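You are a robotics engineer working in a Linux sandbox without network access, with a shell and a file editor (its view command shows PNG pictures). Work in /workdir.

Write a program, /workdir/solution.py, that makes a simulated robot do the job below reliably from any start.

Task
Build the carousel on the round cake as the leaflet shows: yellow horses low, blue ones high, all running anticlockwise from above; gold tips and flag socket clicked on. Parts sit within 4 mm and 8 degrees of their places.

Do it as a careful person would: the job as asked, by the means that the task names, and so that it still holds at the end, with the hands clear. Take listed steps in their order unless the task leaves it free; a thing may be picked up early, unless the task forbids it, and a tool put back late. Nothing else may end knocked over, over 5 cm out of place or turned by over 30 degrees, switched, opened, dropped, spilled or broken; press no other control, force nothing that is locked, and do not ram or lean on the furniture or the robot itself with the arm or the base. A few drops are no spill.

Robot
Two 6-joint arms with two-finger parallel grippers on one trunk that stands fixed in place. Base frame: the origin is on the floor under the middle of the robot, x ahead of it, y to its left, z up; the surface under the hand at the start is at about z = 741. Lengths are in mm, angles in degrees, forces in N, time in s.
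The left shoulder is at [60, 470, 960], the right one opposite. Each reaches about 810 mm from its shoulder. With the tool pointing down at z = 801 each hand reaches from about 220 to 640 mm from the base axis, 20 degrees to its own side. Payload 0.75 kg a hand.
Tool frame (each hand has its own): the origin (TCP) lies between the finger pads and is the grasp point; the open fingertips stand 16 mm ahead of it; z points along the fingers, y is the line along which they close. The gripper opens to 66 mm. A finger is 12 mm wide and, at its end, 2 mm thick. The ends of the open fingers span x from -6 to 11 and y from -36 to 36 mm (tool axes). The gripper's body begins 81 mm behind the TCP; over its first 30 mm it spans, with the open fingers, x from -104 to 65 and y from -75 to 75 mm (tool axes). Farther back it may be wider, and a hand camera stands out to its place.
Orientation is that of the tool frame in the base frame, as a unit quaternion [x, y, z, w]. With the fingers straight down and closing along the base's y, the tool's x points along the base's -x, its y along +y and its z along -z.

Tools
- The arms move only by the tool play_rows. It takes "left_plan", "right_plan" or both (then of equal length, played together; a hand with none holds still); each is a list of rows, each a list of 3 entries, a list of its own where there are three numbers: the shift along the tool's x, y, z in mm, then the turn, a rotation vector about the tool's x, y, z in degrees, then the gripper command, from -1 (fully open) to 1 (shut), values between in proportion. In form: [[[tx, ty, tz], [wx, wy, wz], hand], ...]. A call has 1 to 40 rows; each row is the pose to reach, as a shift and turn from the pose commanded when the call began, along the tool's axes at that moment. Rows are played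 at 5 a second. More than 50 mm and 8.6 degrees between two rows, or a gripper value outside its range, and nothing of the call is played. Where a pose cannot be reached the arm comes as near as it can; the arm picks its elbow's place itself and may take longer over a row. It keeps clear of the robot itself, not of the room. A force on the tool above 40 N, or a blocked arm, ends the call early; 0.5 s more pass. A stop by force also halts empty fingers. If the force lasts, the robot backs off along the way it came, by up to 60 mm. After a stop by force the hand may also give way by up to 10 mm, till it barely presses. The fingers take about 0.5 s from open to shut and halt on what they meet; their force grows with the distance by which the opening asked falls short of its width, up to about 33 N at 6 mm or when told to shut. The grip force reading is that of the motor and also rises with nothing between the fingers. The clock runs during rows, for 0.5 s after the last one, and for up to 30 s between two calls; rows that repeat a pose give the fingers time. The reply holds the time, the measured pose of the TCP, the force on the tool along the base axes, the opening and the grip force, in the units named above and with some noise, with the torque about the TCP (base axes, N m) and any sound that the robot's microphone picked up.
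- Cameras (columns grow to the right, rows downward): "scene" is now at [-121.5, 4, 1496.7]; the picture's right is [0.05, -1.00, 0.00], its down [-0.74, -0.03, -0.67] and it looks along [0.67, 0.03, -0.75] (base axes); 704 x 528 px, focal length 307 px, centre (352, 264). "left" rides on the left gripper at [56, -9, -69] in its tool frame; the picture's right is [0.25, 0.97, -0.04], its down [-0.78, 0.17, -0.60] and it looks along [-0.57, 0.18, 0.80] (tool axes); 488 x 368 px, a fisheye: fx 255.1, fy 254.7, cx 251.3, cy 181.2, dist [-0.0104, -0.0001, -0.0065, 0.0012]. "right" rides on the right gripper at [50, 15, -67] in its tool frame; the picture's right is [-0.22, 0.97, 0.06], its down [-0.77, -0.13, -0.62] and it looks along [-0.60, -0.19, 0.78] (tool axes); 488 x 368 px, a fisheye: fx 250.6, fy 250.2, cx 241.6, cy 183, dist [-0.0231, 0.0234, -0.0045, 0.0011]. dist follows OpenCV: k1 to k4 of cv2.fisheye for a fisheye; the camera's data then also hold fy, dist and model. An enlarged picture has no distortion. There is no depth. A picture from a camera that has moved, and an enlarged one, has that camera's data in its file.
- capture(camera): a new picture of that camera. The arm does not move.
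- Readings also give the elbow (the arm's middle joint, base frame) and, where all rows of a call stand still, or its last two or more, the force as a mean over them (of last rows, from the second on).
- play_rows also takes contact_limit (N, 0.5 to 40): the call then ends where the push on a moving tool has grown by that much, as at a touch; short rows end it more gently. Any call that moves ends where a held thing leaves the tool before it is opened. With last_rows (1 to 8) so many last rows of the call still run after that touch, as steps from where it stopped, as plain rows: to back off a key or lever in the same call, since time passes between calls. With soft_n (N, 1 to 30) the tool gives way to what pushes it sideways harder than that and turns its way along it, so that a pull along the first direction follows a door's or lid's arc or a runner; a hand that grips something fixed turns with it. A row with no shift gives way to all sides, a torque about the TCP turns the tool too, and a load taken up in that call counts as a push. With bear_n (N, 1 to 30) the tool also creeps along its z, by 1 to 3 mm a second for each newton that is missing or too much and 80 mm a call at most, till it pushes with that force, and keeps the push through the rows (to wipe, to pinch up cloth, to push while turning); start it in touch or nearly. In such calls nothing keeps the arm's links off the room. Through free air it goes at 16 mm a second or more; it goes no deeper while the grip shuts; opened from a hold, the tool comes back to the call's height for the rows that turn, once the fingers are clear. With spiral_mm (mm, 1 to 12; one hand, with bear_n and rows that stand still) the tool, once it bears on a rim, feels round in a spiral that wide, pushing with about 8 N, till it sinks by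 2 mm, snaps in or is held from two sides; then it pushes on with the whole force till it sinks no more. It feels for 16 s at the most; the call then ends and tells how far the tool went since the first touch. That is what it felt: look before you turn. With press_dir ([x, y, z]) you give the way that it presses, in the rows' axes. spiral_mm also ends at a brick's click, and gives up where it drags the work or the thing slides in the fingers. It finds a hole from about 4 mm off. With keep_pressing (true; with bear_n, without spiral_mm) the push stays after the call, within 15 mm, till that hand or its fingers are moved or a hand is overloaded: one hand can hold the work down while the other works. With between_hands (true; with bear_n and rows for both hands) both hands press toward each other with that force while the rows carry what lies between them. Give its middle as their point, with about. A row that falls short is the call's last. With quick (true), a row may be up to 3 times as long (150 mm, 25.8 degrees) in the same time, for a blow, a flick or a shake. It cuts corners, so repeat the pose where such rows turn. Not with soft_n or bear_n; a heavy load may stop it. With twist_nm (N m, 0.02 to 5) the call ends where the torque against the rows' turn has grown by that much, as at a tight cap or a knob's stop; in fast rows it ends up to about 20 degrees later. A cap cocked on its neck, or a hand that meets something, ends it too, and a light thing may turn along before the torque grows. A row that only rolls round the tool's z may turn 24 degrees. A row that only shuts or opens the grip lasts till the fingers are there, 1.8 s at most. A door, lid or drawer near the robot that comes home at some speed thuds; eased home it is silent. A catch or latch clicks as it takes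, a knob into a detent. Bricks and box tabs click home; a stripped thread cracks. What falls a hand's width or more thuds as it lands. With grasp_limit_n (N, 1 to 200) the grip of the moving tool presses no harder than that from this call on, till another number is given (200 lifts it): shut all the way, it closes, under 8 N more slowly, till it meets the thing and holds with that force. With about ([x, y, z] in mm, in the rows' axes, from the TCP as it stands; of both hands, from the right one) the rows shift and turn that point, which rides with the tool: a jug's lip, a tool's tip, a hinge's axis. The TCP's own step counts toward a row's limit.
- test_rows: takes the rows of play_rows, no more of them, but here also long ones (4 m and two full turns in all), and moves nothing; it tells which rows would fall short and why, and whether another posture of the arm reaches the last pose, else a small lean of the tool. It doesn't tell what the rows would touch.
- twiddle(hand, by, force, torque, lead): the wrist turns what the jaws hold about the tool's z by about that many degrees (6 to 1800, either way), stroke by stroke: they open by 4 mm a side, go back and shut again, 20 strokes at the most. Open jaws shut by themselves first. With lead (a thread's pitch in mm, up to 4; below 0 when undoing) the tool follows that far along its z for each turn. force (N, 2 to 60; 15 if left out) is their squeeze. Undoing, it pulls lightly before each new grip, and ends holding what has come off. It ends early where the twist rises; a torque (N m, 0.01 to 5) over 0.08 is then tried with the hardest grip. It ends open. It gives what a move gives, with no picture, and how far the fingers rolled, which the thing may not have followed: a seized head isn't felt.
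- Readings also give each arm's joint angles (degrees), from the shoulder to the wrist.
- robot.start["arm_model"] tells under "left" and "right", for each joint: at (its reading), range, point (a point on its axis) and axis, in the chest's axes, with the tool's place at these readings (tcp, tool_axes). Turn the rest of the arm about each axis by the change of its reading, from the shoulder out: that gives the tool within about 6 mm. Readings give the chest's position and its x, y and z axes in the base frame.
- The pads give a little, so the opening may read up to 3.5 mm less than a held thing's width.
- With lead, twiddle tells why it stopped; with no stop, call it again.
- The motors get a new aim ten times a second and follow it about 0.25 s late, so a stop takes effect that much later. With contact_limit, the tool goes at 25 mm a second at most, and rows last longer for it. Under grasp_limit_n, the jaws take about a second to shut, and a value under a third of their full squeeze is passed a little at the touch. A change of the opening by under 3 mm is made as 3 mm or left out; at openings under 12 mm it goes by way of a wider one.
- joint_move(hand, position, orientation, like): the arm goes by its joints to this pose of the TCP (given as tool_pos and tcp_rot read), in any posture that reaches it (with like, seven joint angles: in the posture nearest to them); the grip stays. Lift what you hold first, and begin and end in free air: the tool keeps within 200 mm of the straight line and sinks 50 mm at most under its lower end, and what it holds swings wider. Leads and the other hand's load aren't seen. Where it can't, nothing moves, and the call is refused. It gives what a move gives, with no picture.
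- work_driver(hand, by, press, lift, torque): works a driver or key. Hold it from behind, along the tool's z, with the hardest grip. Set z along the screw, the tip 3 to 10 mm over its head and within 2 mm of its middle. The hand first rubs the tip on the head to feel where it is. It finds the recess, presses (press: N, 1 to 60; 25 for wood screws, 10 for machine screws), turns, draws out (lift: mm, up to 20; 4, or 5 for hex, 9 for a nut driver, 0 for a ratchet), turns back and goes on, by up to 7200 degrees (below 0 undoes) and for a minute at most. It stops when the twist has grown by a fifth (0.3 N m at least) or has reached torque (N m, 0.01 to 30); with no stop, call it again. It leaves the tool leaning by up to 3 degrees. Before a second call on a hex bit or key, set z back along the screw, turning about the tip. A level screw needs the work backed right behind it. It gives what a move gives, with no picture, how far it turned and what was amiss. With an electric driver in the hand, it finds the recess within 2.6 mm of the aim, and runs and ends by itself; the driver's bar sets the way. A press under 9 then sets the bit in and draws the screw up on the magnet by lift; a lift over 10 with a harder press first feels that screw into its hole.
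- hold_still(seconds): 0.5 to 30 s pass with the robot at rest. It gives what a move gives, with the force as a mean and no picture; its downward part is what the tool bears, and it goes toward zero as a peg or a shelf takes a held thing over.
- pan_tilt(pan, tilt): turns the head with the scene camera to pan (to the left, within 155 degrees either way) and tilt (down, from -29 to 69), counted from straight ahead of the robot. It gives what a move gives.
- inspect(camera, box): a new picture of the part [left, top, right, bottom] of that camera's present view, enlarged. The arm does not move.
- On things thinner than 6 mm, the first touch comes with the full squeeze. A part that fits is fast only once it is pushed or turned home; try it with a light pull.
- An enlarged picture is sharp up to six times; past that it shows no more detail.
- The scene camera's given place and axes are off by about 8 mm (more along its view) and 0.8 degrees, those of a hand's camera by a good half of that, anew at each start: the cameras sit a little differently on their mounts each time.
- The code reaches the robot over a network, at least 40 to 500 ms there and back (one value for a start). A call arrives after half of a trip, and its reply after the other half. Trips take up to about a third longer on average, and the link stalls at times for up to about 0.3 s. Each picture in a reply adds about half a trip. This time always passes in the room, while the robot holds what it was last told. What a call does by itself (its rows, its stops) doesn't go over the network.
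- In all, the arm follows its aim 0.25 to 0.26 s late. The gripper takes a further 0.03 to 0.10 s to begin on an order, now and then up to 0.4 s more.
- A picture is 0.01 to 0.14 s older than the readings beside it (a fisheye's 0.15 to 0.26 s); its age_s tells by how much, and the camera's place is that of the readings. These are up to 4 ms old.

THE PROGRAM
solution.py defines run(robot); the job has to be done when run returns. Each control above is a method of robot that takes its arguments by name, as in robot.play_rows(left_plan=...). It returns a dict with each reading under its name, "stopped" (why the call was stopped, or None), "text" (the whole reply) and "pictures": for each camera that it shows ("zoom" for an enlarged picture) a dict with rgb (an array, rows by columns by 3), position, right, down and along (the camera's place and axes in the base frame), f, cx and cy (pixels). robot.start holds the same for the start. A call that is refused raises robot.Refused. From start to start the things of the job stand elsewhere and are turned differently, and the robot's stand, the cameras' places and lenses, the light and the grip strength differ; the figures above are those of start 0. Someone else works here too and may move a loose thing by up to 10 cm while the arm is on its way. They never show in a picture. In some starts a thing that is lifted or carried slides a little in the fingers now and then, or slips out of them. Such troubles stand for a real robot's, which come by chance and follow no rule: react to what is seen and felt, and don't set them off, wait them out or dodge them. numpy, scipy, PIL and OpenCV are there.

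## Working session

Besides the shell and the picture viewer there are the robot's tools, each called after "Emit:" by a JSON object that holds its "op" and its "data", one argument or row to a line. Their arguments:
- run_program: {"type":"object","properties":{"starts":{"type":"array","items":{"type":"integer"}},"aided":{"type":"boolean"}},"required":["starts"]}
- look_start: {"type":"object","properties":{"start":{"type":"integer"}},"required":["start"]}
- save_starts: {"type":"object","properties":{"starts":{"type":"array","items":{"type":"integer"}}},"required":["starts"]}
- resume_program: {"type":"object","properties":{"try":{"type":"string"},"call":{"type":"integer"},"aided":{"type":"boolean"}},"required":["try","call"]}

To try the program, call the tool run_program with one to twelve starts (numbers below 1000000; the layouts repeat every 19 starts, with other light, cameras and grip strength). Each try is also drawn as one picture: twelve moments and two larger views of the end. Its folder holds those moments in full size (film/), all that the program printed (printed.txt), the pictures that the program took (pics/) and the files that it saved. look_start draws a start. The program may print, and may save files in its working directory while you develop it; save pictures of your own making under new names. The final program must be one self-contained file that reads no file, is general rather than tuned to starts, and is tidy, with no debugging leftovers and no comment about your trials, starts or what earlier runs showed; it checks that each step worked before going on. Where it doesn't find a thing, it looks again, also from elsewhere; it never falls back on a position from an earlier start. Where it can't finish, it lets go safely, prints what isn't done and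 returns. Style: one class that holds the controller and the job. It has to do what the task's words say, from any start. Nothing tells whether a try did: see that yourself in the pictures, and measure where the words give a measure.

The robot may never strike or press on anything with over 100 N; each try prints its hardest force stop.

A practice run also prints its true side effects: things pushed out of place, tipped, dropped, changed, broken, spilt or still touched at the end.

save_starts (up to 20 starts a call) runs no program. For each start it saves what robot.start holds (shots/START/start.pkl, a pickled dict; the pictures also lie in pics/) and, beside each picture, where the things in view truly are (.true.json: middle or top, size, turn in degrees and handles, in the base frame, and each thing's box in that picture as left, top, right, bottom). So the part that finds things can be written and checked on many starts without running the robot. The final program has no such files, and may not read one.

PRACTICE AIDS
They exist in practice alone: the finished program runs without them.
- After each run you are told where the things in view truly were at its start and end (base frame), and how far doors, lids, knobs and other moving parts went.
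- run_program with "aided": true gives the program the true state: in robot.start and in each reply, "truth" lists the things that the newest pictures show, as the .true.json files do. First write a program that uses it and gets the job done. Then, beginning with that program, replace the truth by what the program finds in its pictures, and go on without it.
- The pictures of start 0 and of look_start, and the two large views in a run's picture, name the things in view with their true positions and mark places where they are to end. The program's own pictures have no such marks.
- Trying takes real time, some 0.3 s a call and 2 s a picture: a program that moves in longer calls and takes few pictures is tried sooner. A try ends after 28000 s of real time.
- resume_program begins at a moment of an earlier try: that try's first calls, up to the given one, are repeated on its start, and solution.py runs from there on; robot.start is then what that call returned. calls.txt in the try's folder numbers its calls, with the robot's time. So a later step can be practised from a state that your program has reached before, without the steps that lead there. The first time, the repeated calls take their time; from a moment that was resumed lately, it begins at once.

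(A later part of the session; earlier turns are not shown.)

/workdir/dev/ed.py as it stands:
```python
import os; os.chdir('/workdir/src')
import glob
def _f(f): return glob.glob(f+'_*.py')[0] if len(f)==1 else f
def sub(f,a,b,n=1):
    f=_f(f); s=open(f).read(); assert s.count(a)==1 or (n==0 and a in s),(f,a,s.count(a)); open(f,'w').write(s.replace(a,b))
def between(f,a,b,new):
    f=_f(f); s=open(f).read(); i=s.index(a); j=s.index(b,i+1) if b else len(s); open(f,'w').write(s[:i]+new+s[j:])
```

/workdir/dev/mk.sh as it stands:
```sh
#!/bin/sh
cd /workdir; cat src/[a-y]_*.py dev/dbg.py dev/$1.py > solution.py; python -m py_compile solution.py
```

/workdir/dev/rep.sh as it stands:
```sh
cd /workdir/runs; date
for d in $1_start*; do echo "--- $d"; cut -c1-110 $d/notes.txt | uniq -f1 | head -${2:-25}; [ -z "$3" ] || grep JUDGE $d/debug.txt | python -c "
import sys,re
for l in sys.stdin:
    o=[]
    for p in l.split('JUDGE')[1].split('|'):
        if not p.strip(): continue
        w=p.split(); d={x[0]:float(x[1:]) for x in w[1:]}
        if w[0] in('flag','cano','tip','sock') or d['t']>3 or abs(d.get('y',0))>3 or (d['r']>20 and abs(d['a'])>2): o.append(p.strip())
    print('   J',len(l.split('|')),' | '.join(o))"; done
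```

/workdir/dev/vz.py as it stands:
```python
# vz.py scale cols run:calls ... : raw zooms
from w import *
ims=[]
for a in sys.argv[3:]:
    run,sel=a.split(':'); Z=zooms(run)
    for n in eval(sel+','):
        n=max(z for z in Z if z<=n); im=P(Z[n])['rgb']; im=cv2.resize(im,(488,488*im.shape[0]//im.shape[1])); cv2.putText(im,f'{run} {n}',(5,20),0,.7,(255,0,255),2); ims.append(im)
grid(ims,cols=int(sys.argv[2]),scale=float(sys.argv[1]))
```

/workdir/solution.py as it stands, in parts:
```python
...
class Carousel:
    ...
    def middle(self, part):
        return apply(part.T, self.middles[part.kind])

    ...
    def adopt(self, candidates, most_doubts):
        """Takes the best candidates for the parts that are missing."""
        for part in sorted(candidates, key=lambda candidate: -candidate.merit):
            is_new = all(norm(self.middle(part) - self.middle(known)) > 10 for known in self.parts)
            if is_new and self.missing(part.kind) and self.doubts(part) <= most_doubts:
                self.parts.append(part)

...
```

View /workdir/tmp/a.png

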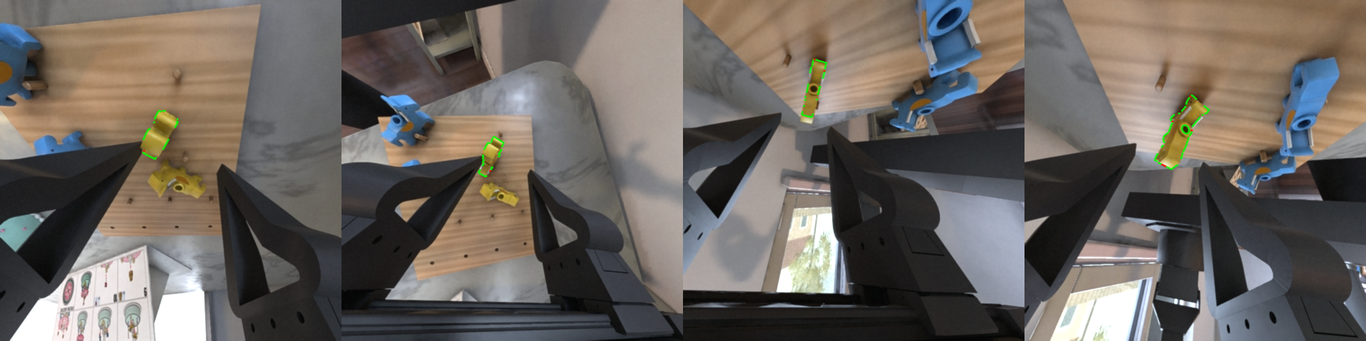

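```bash
cd /workdir/dev; python - <<'E'
from ed import *
sub('o','self.middle(known)) > 10 for','self.middle(known)) > 14 for')
E
sh mk.sh xa; python -c "import ast;ast.parse(open('/workdir/solution.py').read())"; df -h /workdir | tail -1; du -sh /workdir/runs
```

```text
/dev/vda        252G   11G   71G  14% /
9.1G	/workdir/runs
```

Emit:
{"op": "run_program", "data": {
  "starts": [53,54,55,56,38,40,117,105,104,106],
  "aided": true
}}

```text
start 53: the program ran to its end; ended at 1924 s after 1111 calls; force stops 0; side effects: none; picture: runs/033_start53/film.png
truly, at the start (base frame, mm): round mint cake middle [574.0, 4.0, 786.0], turned -98.0 degrees; striped column middle [466.0, -225.0, 845.0], turned 61.0 degrees; carousel pole middle [660.0, 462.0, 826.0], turned -66.0 degrees; short spacer middle [578.0, 381.0, 778.0], turned -147.0 degrees; sugar horse middle [443.0, 397.0, 795.0], turned -105.0 degrees; carousel pole middle [657.0, 401.0, 826.0], turned -126.0 degrees; tall spacer middle [608.0, 442.0, 788.0], turned 155.0 degrees; sugar horse middle [507.0, 444.0, 795.0], turned -28.0 degrees; carousel pole middle [664.0, 338.0, 826.0], turned -88.0 degrees; short spacer middle [586.0, 337.0, 778.0], turned -35.0 degrees; sugar horse middle [527.0, 303.0, 795.0], turned -99.0 degrees; carousel pole middle [661.0, 281.0, 826.0], turned -85.0 degrees; tall spacer middle [583.0, 305.0, 788.0], turned -98.0 degrees; sugar horse middle [438.0, 301.0, 795.0], turned 81.0 degrees; carousel canopy middle [597.0, -295.0, 793.0], turned 117.0 degrees; sugar flag middle [491.0, -396.0, 779.0], turned -82.0 degrees
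truly, at the end (base frame, mm): round mint cake middle [574.0, 4.0, 786.0], turned -98.0 degrees; striped column middle [574.0, 4.0, 879.0], turned 129.0 degrees; carousel pole middle [534.0, 55.0, 860.0], turned -139.0 degrees; short spacer middle [625.0, 44.0, 827.0], turned -110.0 degrees; sugar horse middle [522.0, -35.0, 857.0], turned -52.0 degrees; carousel pole middle [625.0, 43.0, 860.0], turned 162.0 degrees; tall spacer middle [613.0, -48.0, 837.0], turned 72.0 degrees; sugar horse middle [535.0, 55.0, 877.0], turned -139.0 degrees; carousel pole middle [613.0, -47.0, 860.0], turned -158.0 degrees; short spacer middle [523.0, -35.0, 827.0], turned -15.0 degrees; sugar horse middle [625.0, 43.0, 857.0], turned 128.0 degrees; carousel pole middle [522.0, -35.0, 860.0], turned -87.0 degrees; tall spacer middle [534.0, 55.0, 837.0], turned -80.0 degrees; sugar horse middle [613.0, -48.0, 877.0], turned 38.0 degrees; carousel canopy middle [575.0, 4.0, 937.0], turned 82.0 degrees; sugar flag middle [573.0, 8.0, 1005.0], turned 84.0 degrees
4 notes

start 54: the program ran to its end; ended at 1853 s after 1055 calls; force stops 0; side effects: none; picture: runs/033_start54/film.png
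truly, at the start (base frame, mm): round mint cake middle [442.0, 17.0, 776.0], turned 149.0 degrees; striped column middle [375.0, -245.0, 834.0], turned -166.0 degrees; carousel pole middle [520.0, 452.0, 815.0], turned -97.0 degrees; short spacer middle [439.0, 377.0, 769.0], turned -96.0 degrees; sugar horse middle [310.0, 358.0, 785.0], turned 112.0 degrees; carousel pole middle [528.0, 395.0, 815.0], turned -82.0 degrees; tall spacer middle [456.0, 415.0, 779.0], turned -128.0 degrees; sugar horse middle [363.0, 384.0, 785.0], turned -71.0 degrees; carousel pole middle [535.0, 333.0, 815.0], turned -114.0 degrees; short spacer middle [455.0, 337.0, 769.0], turned 174.0 degrees; sugar horse middle [324.0, 287.0, 785.0], turned -156.0 degrees; carousel pole middle [547.0, 281.0, 815.0], turned -55.0 degrees; tall spacer middle [479.0, 286.0, 779.0], turned -2.0 degrees; sugar horse middle [411.0, 288.0, 785.0], turned -59.0 degrees; carousel canopy middle [481.0, -302.0, 783.0], turned -54.0 degrees; sugar flag middle [384.0, -411.0, 770.0], turned -88.0 degrees
truly, at the end (base frame, mm): round mint cake middle [442.0, 17.0, 776.0], turned 149.0 degrees; striped column middle [442.0, 17.0, 866.0], turned 124.0 degrees; short spacer middle [381.0, 1.0, 816.0], turned -152.0 degrees; sugar horse middle [381.0, 1.0, 845.0], turned -76.0 degrees; tall spacer middle [428.0, 77.0, 826.0], turned -152.0 degrees; sugar horse middle [427.0, 77.0, 864.0], turned -165.0 degrees; carousel pole middle [381.0, 1.0, 848.0], turned -178.0 degrees; short spacer middle [503.0, 32.0, 816.0], turned 136.0 degrees; sugar horse middle [503.0, 31.0, 845.0], turned 102.0 degrees; carousel pole middle [502.0, 31.0, 848.0], turned -156.0 degrees; tall spacer middle [458.0, -44.0,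 826.0], turned 86.0 degrees; sugar horse middle [457.0, -43.0, 864.0], turned 12.0 degrees; carousel canopy middle [441.0, 17.0, 922.0], turned 59.0 degrees; sugar flag middle [444.0, 19.0, 987.0], turned 60.0 degrees; pole tip middle [380.0, 1.0, 919.0], turned 63.0 degrees; pole tip middle [502.0, 30.0, 919.0], turned -163.0 degrees
9 notes

start 55: the program ran to its end; ended at 1547 s after 961 calls; force stops 0; side effects: none; picture: runs/033_start55/film.png
truly, at the start (base frame, mm): round mint cake middle [388.0, 33.0, 789.0], turned 61.0 degrees; striped column middle [405.0, -226.0, 848.0], turned -36.0 degrees; carousel pole middle [654.0, 362.0, 829.0], turned -109.0 degrees; short spacer middle [534.0, 334.0, 782.0], turned 153.0 degrees; sugar horse middle [425.0, 394.0, 798.0], turned -42.0 degrees; carousel pole middle [634.0, 308.0, 829.0], turned -95.0 degrees; tall spacer middle [592.0, 375.0, 791.0], turned 114.0 degrees; sugar horse middle [492.0, 383.0, 798.0], turned -76.0 degrees; carousel pole middle [616.0, 251.0, 829.0], turned -109.0 degrees; short spacer middle [534.0, 266.0, 782.0], turned -116.0 degrees; sugar horse middle [465.0, 270.0, 798.0], turned -52.0 degrees; carousel pole middle [596.0, 196.0, 829.0], turned -107.0 degrees; tall spacer middle [509.0, 234.0, 791.0], turned 177.0 degrees; sugar horse middle [393.0, 304.0, 798.0], turned 13.0 degrees; carousel canopy middle [435.0, -370.0, 796.0], turned 166.0 degrees; sugar flag middle [310.0, -367.0, 783.0], turned -124.0 degrees
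truly, at the end (base frame, mm): round mint cake middle [388.0, 33.0, 789.0], turned 61.0 degrees; striped column middle [388.0, 33.0, 881.0], turned 14.0 degrees; carousel pole middle [405.0, -28.0, 862.0], turned -62.0 degrees; short spacer middle [450.0, 49.0, 830.0], turned -47.0 degrees; sugar horse middle [328.0, 15.0, 859.0], turned -75.0 degrees; carousel pole middle [328.0, 15.0, 862.0], turned -63.0 degrees; tall spacer middle [405.0, -28.0, 839.0], turned 163.0 degrees; sugar horse middle [405.0, -29.0, 879.0], turned 13.0 degrees; carousel pole middle [371.0, 94.0, 862.0], turned 144.0 degrees; short spacer middle [328.0, 15.0, 830.0], turned 0.0 degrees; sugar horse middle [450.0, 49.0, 859.0], turned 107.0 degrees; carousel pole middle [450.0, 49.0, 862.0], turned 163.0 degrees; tall spacer middle [371.0, 94.0, 839.0], turned -46.0 degrees; sugar horse middle [371.0, 95.0, 879.0], turned -165.0 degrees; carousel canopy middle [389.0, 33.0, 938.0], turned -119.0 degrees; sugar flag middle [388.0, 30.0, 1005.0], turned -118.0 degrees
6 notes

start 56: the program ran to its end; ended at 2224 s after 1099 calls; force stops 0; side effects: none; picture: runs/033_start56/film.png
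truly, at the start (base frame, mm): round mint cake middle [485.0, -72.0, 777.0], turned 16.0 degrees; striped column middle [407.0, -303.0, 837.0], turned -164.0 degrees; carousel pole middle [623.0, 326.0, 818.0], turned -92.0 degrees; short spacer middle [525.0, 277.0, 770.0], turned 19.0 degrees; sugar horse middle [387.0, 290.0, 786.0], turned 5.0 degrees; carousel pole middle [621.0, 262.0, 818.0], turned -92.0 degrees; tall spacer middle [525.0, 338.0, 780.0], turned -52.0 degrees; sugar horse middle [387.0, 194.0, 786.0], turned -17.0 degrees; carousel pole middle [620.0, 203.0, 818.0], turned -119.0 degrees; short spacer middle [530.0, 189.0, 770.0], turned -102.0 degrees; sugar horse middle [471.0, 194.0, 786.0], turned -162.0 degrees; carousel pole middle [613.0, 147.0, 818.0], turned -92.0 degrees; tall spacer middle [522.0, 131.0, 780.0], turned 0.0 degrees; sugar horse middle [468.0, 311.0, 786.0], turned -134.0 degrees; carousel canopy middle [533.0, -366.0, 785.0], turned 123.0 degrees; sugar flag middle [424.0, -475.0, 771.0], turned -85.0 degrees
truly, at the end (base frame, mm): round mint cake middle [485.0, -72.0, 777.0], turned 16.0 degrees; striped column middle [485.0, -72.0, 871.0], turned 113.0 degrees; carousel pole middle [516.0, -15.0, 852.0], turned -98.0 degrees; short spacer middle [428.0, -41.0, 819.0], turned 11.0 degrees; sugar horse middle [542.0, -103.0, 849.0], turned 62.0 degrees; carousel pole middle [428.0, -41.0, 852.0], turned -174.0 degrees; tall spacer middle [453.0, -130.0, 829.0], turned -14.0 degrees; sugar horse middle [453.0, -130.0, 869.0], turned -29.0 degrees; carousel pole middle [454.0, -129.0, 852.0], turned -175.0 degrees; short spacer middle [541.0, -103.0, 819.0], turned -12.0 degrees; sugar horse middle [428.0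, -41.0, 849.0], turned -120.0 degrees; carousel pole middle [542.0, -103.0, 852.0], turned -164.0 degrees; tall spacer middle [516.0, -16.0, 829.0], turned -79.0 degrees; sugar horse middle [517.0, -15.0, 869.0], turned 153.0 degrees; carousel canopy middle [486.0, -72.0, 929.0], turned -163.0 degrees; sugar flag middle [489.0, -71.0, 997.0], turned 17.0 degrees
2 notes

start 38: the program ran to its end; ended at 1967 s after 1005 calls; force stops 0; side effects: none; picture: runs/033_start38/film.png
truly, at the start (base frame, mm): round mint cake middle [489.0, 93.0, 779.0], turned 83.0 degrees; striped column middle [442.0, -189.0, 836.0], turned 117.0 degrees; carousel pole middle [512.0, 506.0, 818.0], turned -80.0 degrees; short spacer middle [466.0, 427.0, 772.0], turned -29.0 degrees; sugar horse middle [395.0, 431.0, 788.0], turned 153.0 degrees; carousel pole middle [523.0, 446.0, 818.0], turned -80.0 degrees; tall spacer middle [466.0, 486.0, 782.0], turned 106.0 degrees; sugar horse middle [318.0, 433.0, 788.0], turned 75.0 degrees; carousel pole middle [533.0, 390.0, 818.0], turned -80.0 degrees; short spacer middle [442.0, 383.0, 772.0], turned 142.0 degrees; sugar horse middle [337.0, 332.0, 788.0], turned -50.0 degrees; carousel pole middle [537.0, 337.0, 818.0], turned -80.0 degrees; tall spacer middle [456.0, 323.0, 782.0], turned 118.0 degrees; sugar horse middle [395.0, 324.0, 788.0], turned -50.0 degrees; carousel canopy middle [571.0, -260.0, 786.0], turned 77.0 degrees; sugar flag middle [457.0, -354.0, 773.0], turned -85.0 degrees
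truly, at the end (base frame, mm): round mint cake middle [489.0, 93.0, 779.0], turned 83.0 degrees; striped column middle [489.0, 93.0, 869.0], turned 169.0 degrees; carousel pole middle [441.0, 53.0, 850.0], turned -41.0 degrees; short spacer middle [538.0, 130.0, 819.0], turned 120.0 degrees; sugar horse middle [538.0, 130.0, 848.0], turned 129.0 degrees; carousel pole middle [538.0, 131.0, 850.0], turned 162.0 degrees; tall spacer middle [452.0, 141.0, 828.0], turned 51.0 degrees; sugar horse middle [452.0, 141.0, 867.0], turned -144.0 degrees; carousel pole middle [528.0, 44.0, 850.0], turned -85.0 degrees; short spacer middle [440.0, 54.0, 819.0], turned -80.0 degrees; sugar horse middle [441.0, 54.0, 848.0], turned -52.0 degrees; carousel pole middle [451.0, 141.0, 850.0], turned 4.0 degrees; tall spacer middle [527.0, 44.0, 828.0], turned -97.0 degrees; sugar horse middle [527.0, 43.0, 867.0], turned 37.0 degrees; carousel canopy middle [490.0, 93.0, 924.0], turned 86.0 degrees; sugar flag middle [489.0, 89.0, 989.0], turned -96.0 degrees
3 notes

start 40: the program ran to its end; ended at 2034 s after 985 calls; force stops 0; side effects: none; picture: runs/033_start40/film.png
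truly, at the start (base frame, mm): round mint cake middle [391.0, 51.0, 781.0], turned -75.0 degrees; striped column middle [375.0, -213.0, 838.0], turned -177.0 degrees; carousel pole middle [464.0, 460.0, 820.0], turned -76.0 degrees; short spacer middle [390.0, 371.0, 773.0], turned 17.0 degrees; sugar horse middle [349.0, 395.0, 789.0], turned -142.0 degrees; carousel pole middle [478.0, 404.0, 820.0], turned -76.0 degrees; tall spacer middle [382.0, 436.0, 783.0], turned -58.0 degrees; sugar horse middle [259.0, 380.0, 789.0], turned -152.0 degrees; carousel pole middle [493.0, 348.0, 820.0], turned -76.0 degrees; short spacer middle [423.0, 308.0, 773.0], turned 148.0 degrees; sugar horse middle [290.0, 289.0, 789.0], turned 130.0 degrees; carousel pole middle [507.0, 292.0, 820.0], turned -72.0 degrees; tall spacer middle [444.0, 283.0, 783.0], turned 100.0 degrees; sugar horse middle [357.0, 285.0, 789.0], turned 166.0 degrees; carousel canopy middle [490.0, -250.0, 788.0], turned -102.0 degrees; sugar flag middle [405.0, -377.0, 774.0], turned -83.0 degrees
truly, at the end (base frame, mm): round mint cake middle [391.0, 51.0, 781.0], turned -75.0 degrees; striped column middle [391.0, 51.0, 871.0], turned -67.0 degrees; carousel pole middle [422.0, 105.0, 852.0], turned -109.0 degrees; short spacer middle [445.0, 20.0, 821.0], turned -153.0 degrees; sugar horse middle [445.0, 20.0, 850.0], turned 60.0 degrees; carousel pole middle [336.0, 83.0, 852.0], turned 113.0 degrees; tall spacer middle [423.0, 105.0, 830.0], turned 143.0 degrees; sugar horse middle [360.0, -3.0, 869.0], turned -30.0 degrees; carousel pole middle [445.0, 20.0, 852.0], turned 157.0 degrees; short spacer middle [337.0, 82.0, 821.0], turned -133.0 degrees; sugar horse middle [336.0, 83.0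, 850.0], turned -123.0 degrees; carousel pole middle [359.0, -3.0, 852.0], turned -130.0 degrees; tall spacer middle [360.0, -3.0, 830.0], turned 49.0 degrees; sugar horse middle [422.0, 105.0, 869.0], turned 151.0 degrees; carousel canopy middle [391.0, 51.0, 928.0], turned 16.0 degrees; sugar flag middle [395.0, 51.0, 993.0], turned 15.0 degrees
4 notes

start 117: the program ran to its end; ended at 280 s after 182 calls; force stops 0; side effects: carousel column is still touched; picture: runs/033_start117/film.png
truly, at the start (base frame, mm): round mint cake middle [437.0, 11.0, 784.0], turned -3.0 degrees; striped column middle [370.0, -214.0, 844.0], turned -46.0 degrees; carousel pole middle [672.0, 326.0, 824.0], turned -115.0 degrees; short spacer middle [587.0, 299.0, 776.0], turned 50.0 degrees; sugar horse middle [462.0, 373.0, 793.0], turned -103.0 degrees; carousel pole middle [645.0, 268.0, 824.0], turned -116.0 degrees; tall spacer middle [619.0, 350.0, 786.0], turned 10.0 degrees; sugar horse middle [519.0, 385.0, 793.0], turned -147.0 degrees; carousel pole middle [618.0, 219.0, 824.0], turned -147.0 degrees; short spacer middle [530.0, 265.0, 776.0], turned -104.0 degrees; sugar horse middle [473.0, 276.0, 793.0], turned -146.0 degrees; carousel pole middle [590.0, 166.0, 824.0], turned -115.0 degrees; tall spacer middle [521.0, 178.0, 786.0], turned 6.0 degrees; sugar horse middle [411.0, 258.0, 793.0], turned -43.0 degrees; carousel canopy middle [469.0, -315.0, 791.0], turned 147.0 degrees; sugar flag middle [345.0, -386.0, 777.0], turned -83.0 degrees
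truly, at the end (base frame, mm): round mint cake middle [405.0, 52.0, 784.0], turned -3.0 degrees; striped column middle [227.0, -465.0, 1092.0], turned -20.0 degrees; carousel pole middle [672.0, 326.0, 824.0], turned -115.0 degrees; short spacer middle [587.0, 299.0, 776.0], turned 50.0 degrees; sugar horse middle [462.0, 373.0, 793.0], turned -103.0 degrees; carousel pole middle [645.0, 268.0, 824.0], turned -116.0 degrees; tall spacer middle [619.0, 350.0, 786.0], turned 10.0 degrees; sugar horse middle [519.0, 385.0, 793.0], turned -147.0 degrees; carousel pole middle [618.0, 219.0, 824.0], turned -147.0 degrees; short spacer middle [530.0, 265.0, 776.0], turned -104.0 degrees; sugar horse middle [473.0, 276.0, 793.0], turned -146.0 degrees; carousel pole middle [590.0, 166.0, 824.0], turned -115.0 degrees; tall spacer middle [521.0, 178.0, 786.0], turned 6.0 degrees; sugar horse middle [411.0, 258.0, 793.0], turned -43.0 degrees; carousel canopy middle [469.0, -315.0, 791.0], turned 147.0 degrees; sugar flag middle [345.0, -386.0, 777.0], turned -83.0 degrees
15 notes

start 105: the program ran to its end; ended at 2256 s after 1053 calls; force stops 0; side effects: none; picture: runs/033_start105/film.png
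truly, at the start (base frame, mm): round mint cake middle [502.0, 51.0, 788.0], turned -4.0 degrees; striped column middle [449.0, -168.0, 847.0], turned 164.0 degrees; carousel pole middle [579.0, 501.0, 827.0], turned -61.0 degrees; short spacer middle [481.0, 435.0, 780.0], turned 53.0 degrees; sugar horse middle [357.0, 473.0, 796.0], turned -3.0 degrees; carousel pole middle [579.0, 443.0, 827.0], turned -105.0 degrees; tall spacer middle [514.0, 472.0, 790.0], turned 127.0 degrees; sugar horse middle [409.0, 459.0, 796.0], turned -90.0 degrees; carousel pole middle [577.0, 383.0, 827.0], turned -89.0 degrees; short spacer middle [513.0, 379.0, 780.0], turned -36.0 degrees; sugar horse middle [371.0, 357.0, 796.0], turned -127.0 degrees; carousel pole middle [576.0, 325.0, 827.0], turned -93.0 degrees; tall spacer middle [487.0, 349.0, 790.0], turned 136.0 degrees; sugar horse middle [426.0, 376.0, 796.0], turned 66.0 degrees; carousel canopy middle [571.0, -232.0, 795.0], turned 16.0 degrees; sugar flag middle [451.0, -338.0, 781.0], turned -89.0 degrees
truly, at the end (base frame, mm): round mint cake middle [502.0, 51.0, 788.0], turned -4.0 degrees; striped column middle [502.0, 51.0, 880.0], turned 125.0 degrees; carousel pole middle [461.0, 99.0, 861.0], turned -95.0 degrees; short spacer middle [453.0, 9.0, 828.0], turned 169.0 degrees; sugar horse middle [453.0, 9.0, 858.0], turned -50.0 degrees; carousel pole middle [454.0, 9.0, 861.0], turned -175.0 degrees; tall spacer middle [544.0, 3.0, 838.0], turned 158.0 degrees; sugar horse middle [461.0, 99.0, 878.0], turned -138.0 degrees; carousel pole middle [544.0, 2.0, 861.0], turned -106.0 degrees; short spacer middle [551.0, 92.0, 828.0], turned 96.0 degrees; sugar horse middle [550.0, 92.0, 858.0], turned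 132.0 degrees; carousel pole middle [550.0, 92.0, 861.0], turned -104.0 degrees; tall spacer middle [460.0, 99.0, 838.0], turned 140.0 degrees; sugar horse middle [543.0, 3.0, 878.0], turned 38.0 degrees; carousel canopy middle [503.0, 52.0, 937.0], turned 86.0 degrees; sugar flag middle [503.0, 47.0, 1003.0], turned -93.0 degrees
2 notes

start 104: the program ran to its end; ended at 2122 s after 1140 calls; force stops 0; side effects: none; picture: runs/033_start104/film.png
truly, at the start (base frame, mm): round mint cake middle [445.0, 80.0, 770.0], turned -53.0 degrees; striped column middle [428.0, -179.0, 830.0], turned -79.0 degrees; carousel pole middle [433.0, 489.0, 810.0], turned -82.0 degrees; short spacer middle [383.0, 422.0, 763.0], turned 17.0 degrees; sugar horse middle [384.0, 279.0, 779.0], turned 71.0 degrees; carousel pole middle [461.0, 439.0, 811.0], turned -61.0 degrees; tall spacer middle [361.0, 451.0, 773.0], turned -5.0 degrees; sugar horse middle [299.0, 396.0, 779.0], turned 54.0 degrees; carousel pole middle [490.0, 387.0, 811.0], turned -61.0 degrees; short spacer middle [404.0, 340.0, 763.0], turned 103.0 degrees; sugar horse middle [311.0, 256.0, 779.0], turned 67.0 degrees; carousel pole middle [519.0, 333.0, 810.0], turned -80.0 degrees; tall spacer middle [459.0, 289.0, 773.0], turned -160.0 degrees; sugar horse middle [238.0, 343.0, 779.0], turned -67.0 degrees; carousel canopy middle [548.0, -257.0, 778.0], turned 170.0 degrees; sugar flag middle [457.0, -348.0, 764.0], turned -80.0 degrees
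truly, at the end (base frame, mm): round mint cake middle [445.0, 80.0, 770.0], turned -53.0 degrees; striped column middle [445.0, 80.0, 863.0], turned -19.0 degrees; carousel pole middle [454.0, 144.0, 844.0], turned -110.0 degrees; short spacer middle [509.0, 70.0, 812.0], turned 166.0 degrees; sugar horse middle [382.0, 89.0, 841.0], turned -98.0 degrees; carousel pole middle [509.0, 71.0, 844.0], turned -177.0 degrees; tall spacer middle [453.0, 143.0, 821.0], turned -154.0 degrees; sugar horse middle [436.0, 16.0, 861.0], turned -6.0 degrees; carousel pole middle [381.0, 89.0, 844.0], turned 160.0 degrees; short spacer middle [381.0, 89.0, 812.0], turned -114.0 degrees; sugar horse middle [509.0, 70.0, 841.0], turned 87.0 degrees; carousel pole middle [436.0, 16.0, 844.0], turned -131.0 degrees; tall spacer middle [436.0, 16.0, 821.0], turned -66.0 degrees; sugar horse middle [454.0, 143.0, 861.0], turned 176.0 degrees; carousel canopy middle [445.0, 80.0, 921.0], turned -144.0 degrees; sugar flag middle [448.0, 82.0, 988.0], turned 40.0 degrees
5 notes

start 106: the program ran to its end; ended at 2342 s after 1144 calls; force stops 0; side effects: none; picture: runs/033_start106/film.png
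truly, at the start (base frame, mm): round mint cake middle [428.0, -76.0, 783.0], turned -12.0 degrees; striped column middle [337.0, -275.0, 840.0], turned 91.0 degrees; carousel pole middle [545.0, 342.0, 822.0], turned -89.0 degrees; short spacer middle [271.0, -299.0, 776.0], turned 101.0 degrees; sugar horse middle [387.0, 329.0, 792.0], turned -82.0 degrees; carousel pole middle [547.0, 281.0, 822.0], turned -89.0 degrees; tall spacer middle [472.0, 322.0, 786.0], turned 54.0 degrees; sugar horse middle [315.0, 187.0, 792.0], turned -102.0 degrees; carousel pole middle [548.0, 224.0, 822.0], turned -89.0 degrees; short spacer middle [451.0, 271.0, 776.0], turned -65.0 degrees; sugar horse middle [345.0, 314.0, 792.0], turned -68.0 degrees; carousel pole middle [543.0, 172.0, 822.0], turned -98.0 degrees; tall spacer middle [481.0, 155.0, 786.0], turned -155.0 degrees; sugar horse middle [397.0, 220.0, 792.0], turned -166.0 degrees; carousel canopy middle [453.0, -341.0, 790.0], turned -1.0 degrees; sugar flag middle [358.0, -438.0, 777.0], turned -82.0 degrees
truly, at the end (base frame, mm): round mint cake middle [429.0, -76.0, 783.0], turned -12.0 degrees; striped column middle [429.0, -76.0, 872.0], turned 134.0 degrees; carousel pole middle [481.0, -43.0, 854.0], turned -91.0 degrees; short spacer middle [377.0, -110.0, 823.0], turned -18.0 degrees; sugar horse middle [377.0, -109.0, 851.0], turned -60.0 degrees; carousel pole middle [377.0, -110.0, 854.0], turned -69.0 degrees; tall spacer middle [396.0, -24.0, 832.0], turned 36.0 degrees; sugar horse middle [397.0, -24.0, 870.0], turned -143.0 degrees; carousel pole middle [461.0, -128.0, 854.0], turned -159.0 degrees; short spacer middle [481.0, -43.0, 823.0], turned 97.0 degrees; sugar horse middle [481.0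, -44.0, 851.0], turned 123.0 degrees; carousel pole middle [396.0, -24.0, 854.0], turned -114.0 degrees; tall spacer middle [462.0, -128.0, 832.0], turned 146.0 degrees; sugar horse middle [462.0, -128.0, 870.0], turned 35.0 degrees; carousel canopy middle [429.0, -76.0, 928.0], turned 77.0 degrees; sugar flag middle [429.0, -73.0, 992.0], turned 77.0 degrees
8 notes
```

```bash
cd /workdir/dev; sh rep.sh 033 25 1 | cut -c1-190; cut -c1-150 ../runs/033_start117/debug.txt | head -30
```

```text
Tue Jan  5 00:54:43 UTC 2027
--- 033_start104
846 corrected canopy
968 tip: the left arm found no free way
1139 The carousel is built.
1140 DONE 20 2121.1
   J 15 hors r65 a-1 z71 t0 y5 | hors r64 a-0 z91 t0 y4 | cano r0 a8 z151 t0 y-1 | flag r4 a42 z218 t5 y3
--- 033_start105
1052 The carousel is built.
1053 DONE 20 2255.0
   J 15 cano r1 a4 z149 t0 y0 | flag r4 a-27 z215 t5 y1
--- 033_start106
1026 socket: the socket could not be made out over its place
1029 UNSEEN 1029 15.7 [-0.6 -0.1 -0.2 -2.   1.3 -2.3] [0.14]
1038 UNSEEN 1038 15.7 [-0.6 -0.1 -0.2 -2.   1.3 -2.3] [0.18]
1042 UNSEEN 1042 15.7 [-0.6 -0.1 -0.2 -2.   1.3 -2.3] [0.16]
1052 lose socket [ 258. -143.  746.] survey
1052 spot socket [ 253. -142.  759.] up 0.0 like 0.77 q 1.00 merit 1.27
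1143 The carousel is built.
1144 DONE 20 2340.5
   J 15 hors r61 a-1 z87 t0 y4 | cano r0 a-33 z145 t0 y-1 | flag r3 a-33 z209 t1 y-1
--- 033_start117
131 column: the column could not be made out over its place
137 column: the cake is not where it was
172 Giving up: the column could not be fitted.
175 leaving: there is no free spot for the column
181 Not done: a column is not fitted; a pole is not fitted; a pole is not fitted; a pole is not fitted; a pole
182 DONE 0 278.7
   J 1 
--- 033_start38
790 tip: the left arm found no free way
1004 The carousel is built.
1005 DONE 20 1966.3
   J 15 cano r1 a-38 z145 t0 y3 | flag r4 a-38 z210 t2 y1
--- 033_start40
781 lose tip [ 322. -351.  768.] survey
781 spot tip [ 398. -357.  768.] up 1.0 like 0.77 q 0.90 merit 1.26
984 The carousel is built.
985 DONE 20 2032.5
   J 15 cano r0 a30 z147 t0 y1 | flag r4 a30 z212 t4 y0
--- 033_start53
428 short spacer: the left arm found no free way
662 blue horse: the right arm found no free way
1110 The carousel is built.
1111 DONE 20 1923.4
   J 15 hors r64 a0 z91 t0 y4 | cano r1 a-37 z151 t0 y0 | flag r4 a-23 z219 t4 y2
--- 033_start54
386 lose short spacer [454. 340. 763.] look_at_part
386 short spacer: the short spacer is not where it was seen
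405 spot short spacer [452. 340. 763.] up 1.0 like 0.66 q 0.97 merit 1.07
405 search short spacer missing 0 cpu 1.8
828 lose tip [ 314. -350.  763.] look_at_part
828 tip: the tip is not where it was seen
833 spot tip [ 331. -412.  763.] up 1.0 like 0.76 q 0.98 merit 1.30
1054 The carousel is built.
1055 DONE 20 1852.2
   J 15 cano r1 a-14 z146 t0 y0 | flag r3 a31 z211 t5 y1
--- 033_start55
957 BAD column [-0.9  0.7  4.7  0.6  0.6  0. ] [1. 1. 0.]
958 column: no hand can set the column right
960 Not done: a column sits badly.
961 DONE 20 1545.0
   J 15 cano r1 a-16 z149 t0 y0 | flag r3 a-16 z216 t4 y1
--- 033_start56
1098 The carousel is built.
1099 DONE 20 2222.9
   J 15 cano r1 a29 z152 t0 y1 | flag r4 a43 z220 t5 y1
 mount left 0.97 [ 0.1  0.8  0.7 -0.3 -0.   0. ] cpu 1.9
 mount right 0.97 [ 7.2 -4.2 -9.6  0.1  0.2 -0.3] cpu 2.9
 calib 21 1.0459983278937672 [array([ 0.4,  0. , -0.1]), array([ 0.4, -0. ,  0. ])] {'scene': array([0.94, 1.  , 1.02]), 'right': array([0.87, 1.  , 1
CHECKPOINT ready 105 162.7
== 112 column right cost 1.5 tilt 38 at [ 368. -214.  752.] cpu 0.9
  p 115 [ 367.8 -213.3  751.6] [-0.2 -0.2  0.3 -0.   0.  -0. ] [0.94]
  p 119 [ 367.7 -213.5  751.9] [-0.3  0.  -1.8 -0.   0.  -0. ] [0.95]
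 took 123 26.8 [ 3.6  0.1 -0.9 -0.2 -2.   0.5] [0.95]
column: the column could not be made out over its place
 took 132 26.8 [ 2.8 -0.3  0.5  0.5 -1.8  1.3] [0.96]
column: the cake is not where it was
 took 138 26.8 [ 3.6  0.2 -0.8  0.5 -2.   1.1] [0.98]
column: the cake is not where it was
 took 143 26.8 [ 3.8  0.2 -0.9  0.4 -2.1  0.8] [0.99]
column: the cake is not where it was
 took 148 26.8 [ 3.9  0.2 -0.9  0.2 -2.2  0.6] [0.99]
column: the cake is not where it was
 took 153 26.8 [ 3.9  0.2 -0.9  0.1 -2.2  0.4] [0.99]
column: the cake is not where it was
 took 158 26.8 [ 3.9  0.2 -0.9  0.1 -2.2  0.3] [0.99]
column: the cake is not where it was
 took 163 26.5 [ 3.9  0.2 -0.9 -0.  -2.3  0.1] [0.99]
column: the cake is not where it was
 took 168 26.5 [ 3.9  0.2 -0.9 -0.1 -2.3  0. ] [0.99]
column: the cake is not where it was
Giving up: the column could not be fitted.
leaving: there is no free spot for the column
leaving: there is no free spot for the column
leaving: there is no free spot for the column
Not done: a column is not fitted; a pole is not fitted; a pole is not fitted; a pole is not fitted; a pole is not fitted; a tall spacer is not fitted;
```

View /workdir/runs/033_start117/film.png

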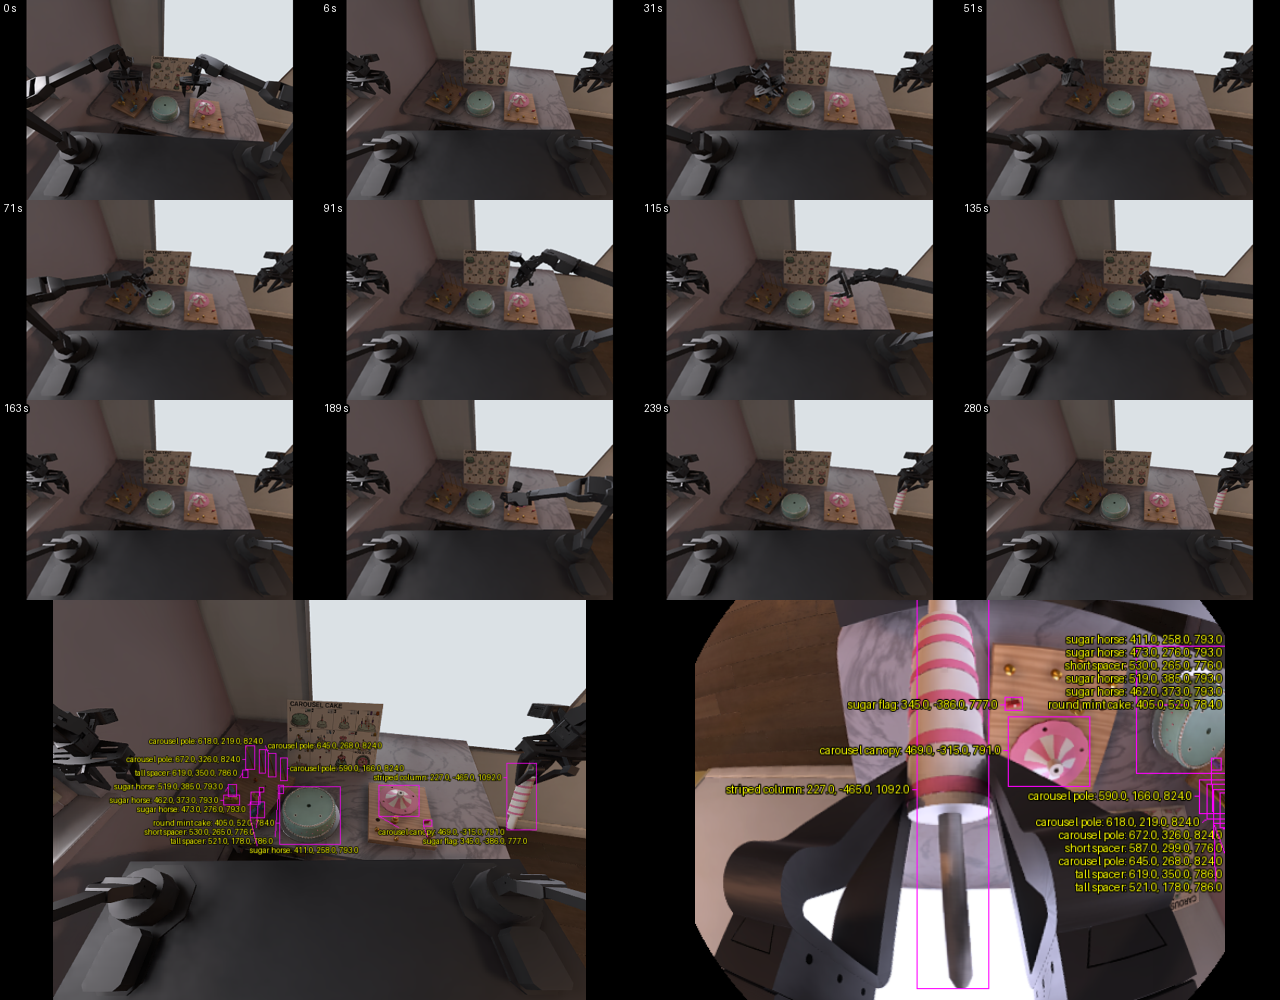

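```bash
cd /workdir; sed -n 61,140p src/b_pics.py; cd dev; python vz.py .8 4 117:137 106:1026,1029,1024; grep -n -A12 "^== .* socket" ../runs/033_start106/debug.txt | cut -c1-130 | head -36
```

```text
# ---------------------------------------------------------------- the cake (origin: middle of its top)

CAKE_HEIGHT, BOARD_HEIGHT, POLE_CIRCLE, CANOPY_DISC = 70.5, 24.4, 62.0, 5.7
RINGS = circle(POLE_CIRCLE, 0.0, np.arange(4) * 90)
DOTS = circle(97.8, np.tile([-21, -34.4], 16), np.arange(32) * 11.25)


def ring_response(tones, step):
    """How much each grid point looks like a white ring on mint, or like the hole in it, which shows even in glare."""
    shade = np.clip(tones[..., 2] - band_mean(tones[..., 2], 5, 10, step), -0.25, -0.1)
    return (band_mean(tones[..., 0], 4.4, 6.3, step) - band_mean(tones[..., 0], 6.9, 8.8, step)
            + 0.4 * (band_mean(shade, 3.3, 5, step) - band_mean(shade, 1.5, 3.1, step)))


def find_rings(view, cake, scale):
    """The pixels of the four ringed holes, in the order of RINGS, from a rough pose of the cake."""
    grid = patch(170, 1)
    pixels = project(view, apply(cake, grid * scale))
    tones = sample(view.tones, pixels)
    dark = band_mean(tones[..., 2], 4.4, 8, 1) - band_mean(tones[..., 2], -1, 2.5, 1)
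    around = band_mean(tones[..., 0], 8, 16, 1)
    mint = np.clip((np.median(around) - around) / (np.median(around) - np.percentile(around, 5)), 0.5, 1)
    rings = np.minimum(ring_response(tones, 1) + 0.02, 0.2 * dark) * mint * in_picture(view, pixels)
    rows, columns = np.nonzero((rings == ndimage.maximum_filter(rings, 15)) & (rings > 0.02))
    strongest = np.argsort(-rings[rows, columns])[:40]
    spots, strengths = grid[rows, columns][strongest] @ [1, 1j, 0], rings[rows, columns][strongest]
    corners, best = None, 0
    for a, b in product(spots, spots):
        if 74 < abs(b - a) < 102:
            square = np.array([a, b, b + 1j * (b - a), a + 1j * (b - a)])
            gaps = abs(square[:, None] - spots)
            merits = strengths * (1 - (gaps / 20) ** 2)
            if gaps.min(1).max() < 14 and merits.max(1).sum() > best:
                best = merits.max(1).sum()
                corners = np.roll(merits.argmax(1), -np.argmax((square - square.mean()).real))
    return None if corners is None else pixels[rows, columns][strongest[corners]]


def find_marks(view, cake, scale):
    """The rings and pink dots that lie near where the cake's pose puts them: their model points and pixels."""
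    step = 0.4
    grid = patch(14, step)
    near = norm(grid, axis=2) < 4.5
    eye = apply(inv(cake), view.T[:3, 3]) / scale
    facing = np.sum(unit(eye - DOTS) * unit(DOTS * [1, 1, 0]), 1) > 0.3
    points, pixels = [], []
    for point in np.r_[RINGS, DOTS[facing]]:
        plane = np.eye(4) if point[2] == 0 else frame(eye - point, UP)
        T = cake @ shift(*point * scale) @ plane
        tones = sample(view.tones, project(view, apply(T, grid * scale)))
        response = ring_response(tones, step) if point[2] == 0 else (
            band_mean(tones[..., 0], -1, 2, step) - band_mean(tones[..., 0], 2.4, 4, step)) / 2
        row, column = np.unravel_index(np.argmax(response * near), near.shape)
        spot = grid[row, column] + step * np.array([crest(response[row], column), crest(response[:, column], row), 0])
        pixel = project(view, apply(T, spot * scale))
        if response[row, column] > 0.04 and norm(spot) < 4 and in_picture(view, pixel, 8):
            points.append(point)
            pixels.append(pixel)
    return np.reshape(points, (-1, 3)), np.reshape(pixels, (-1, 2))


def sight_cake(view, cake, scale):
    """The cake's marks in a picture whose camera pose is only roughly known, and the pose that they imply."""
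    points, pixels = RINGS, find_rings(view, cake, scale)
    if pixels is None:
        return None

    def misfit(step):
        return (project(view, apply(nudged(cake, step), points * scale)) - pixels).ravel()

    step = np.zeros(6)
    for again in (True, True, False):
        step = least_squares(lambda s: np.r_[misfit(s) * 3, s[3:5] / 4], step, loss="soft_l1").x
        if again:
            points, pixels = find_marks(view, nudged(cake, step), scale)
    good = norm(misfit(step).reshape(-1, 2), axis=1) < 0.7
    return Record(view=view, points=points[good], pixels=pixels[good], cake=nudged(cake, step)) if good.sum() >= 7 else None

211:== 945 socket right cost 1.6 tilt 38 at [ 336. -338.  771.] cpu 0.7
212-  p 948 [ 336.  -338.9  770.5] [-0.2  0.5 -0.1  0.   0.1  0. ] [1.]
213-  p 952 [ 336.2 -339.1  770.5] [-0.3  0.5  0.2  0.   0.1  0.1] [0.89]
214- took 956 15.7 [-0.5 -0.1 -0.3 -0.6  1.  -0.4] [0.85]
215-  j 961 [ 1.  -0.  19.4] [-0.9 -0.6] [0.9 1.  1.  1. ] [-0.4 -0.  -0.5 -0.8  0.5 -0.9]
216-  j 966 [-0.  -0.5  5.7] [-0.8 -0.2] [0.8 1.  1.  1. ] [-0.4  0.  -0.4 -0.5  0.8 -0.8]
217-  j 969 [ 8.2  3.7 -5.4] [-1.2 -0.4] [0.8 1.  0.  0.7] [-0.4 -0.  -0.4 -0.4  0.6 -0.9]
218-  j 974 [ 7.1 -8.   2.1] [-1.4  0.1] [0.9 1.  0.7 0.5] [-0.4  0.  -0.6 -1.2  0.6 -1.4]
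219-  j 977 [-0.3 -1.1  7.1] [-0.8 -0.2] [0.9 1.  0.7 0.5] [-0.6 -0.2 -0.3 -1.9  1.1 -1.4]
220-  j 981 [0.8 0.3 5.6] [-1.  -0.6] [0.9 1.  0.7 0.5] [-0.6 -0.2 -0.3 -2.4  1.  -1.8]
221-  j 984 [-6.   3.  -5.5] [-1.4 -0.2] [0.9 1.  0.  0.7] [-0.5 -0.1 -0.3 -1.8  1.  -1.8]
222-  j 987 [ 4.3 -0.1  8.6] [-1.5 -0.1] [0.9 1.  0.2 0.6] [-0.5 -0.1 -0.3 -1.8  0.9 -1.9]
223-  j 991 [-1.2 -2.7  1.9] [-1.3  0.1] [0.9 1.  0.8 0.5] [-0.6 -0.1 -0.2 -2.1  1.  -2.1]
--
239:== 1052 socket right cost 5.9 tilt 60 at [ 253. -142.  759.] cpu 0.5
240-  p 1055 [ 253.3 -142.   758.6] [-0.1  0.3  1.2  0.1  0.1 -0. ] [0.99]
241-  p 1059 [ 253.2 -141.8  758.5] [-0.1  0.2  2.8  0.2  0.2  0. ] [0.98]
242- took 1063 15.7 [-0.5 -0.2  0.1 -0.6  1.4  0.3] [0.95]
243-  j 1067 [ 7.3 -0.4 19.5] [-1.7  0.4] [0.9 1.  1.  1. ] [-0.1 -0.2 -0.9 -0.5  0.1 -0.1]
244-  j 1071 [-0.6  0.2  5.7] [-1.6  0.3] [0.9 1.  1.  1. ] [-0.1 -0.2 -0.8 -1.   0.  -0.4]
245-  j 1074 [ 0.2  0.2 -6. ] [-1.5  0.1] [0.9 1.  1.  0. ] [-0.1 -0.2 -1.  -1.2 -0.1 -0.5]
246-  SOUND 1080 heard: snap
247-  press 1081 True 0,3,2@84.9 0,1,5@83.6 0,0,7@81.8 0,1,10@80.8 -1,0,12@79.9 -1,-3,15@83.3 -1,-3,-2@83.7
248-  end 1085 [ 1.  -0.4  2.8  0.1  0.1  0. ] [1.  0.9] []
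249-CHECKPOINT socket 1085 2208.0
250-== 1093 flag right cost 1.6 tilt 38 at [ 362. -430.  751.] cpu 0.3
251-  p 1096 [ 362.9 -430.7  751.4] [-0.5  0.5 -0.2  0.   0.   0. ] [1.]
```

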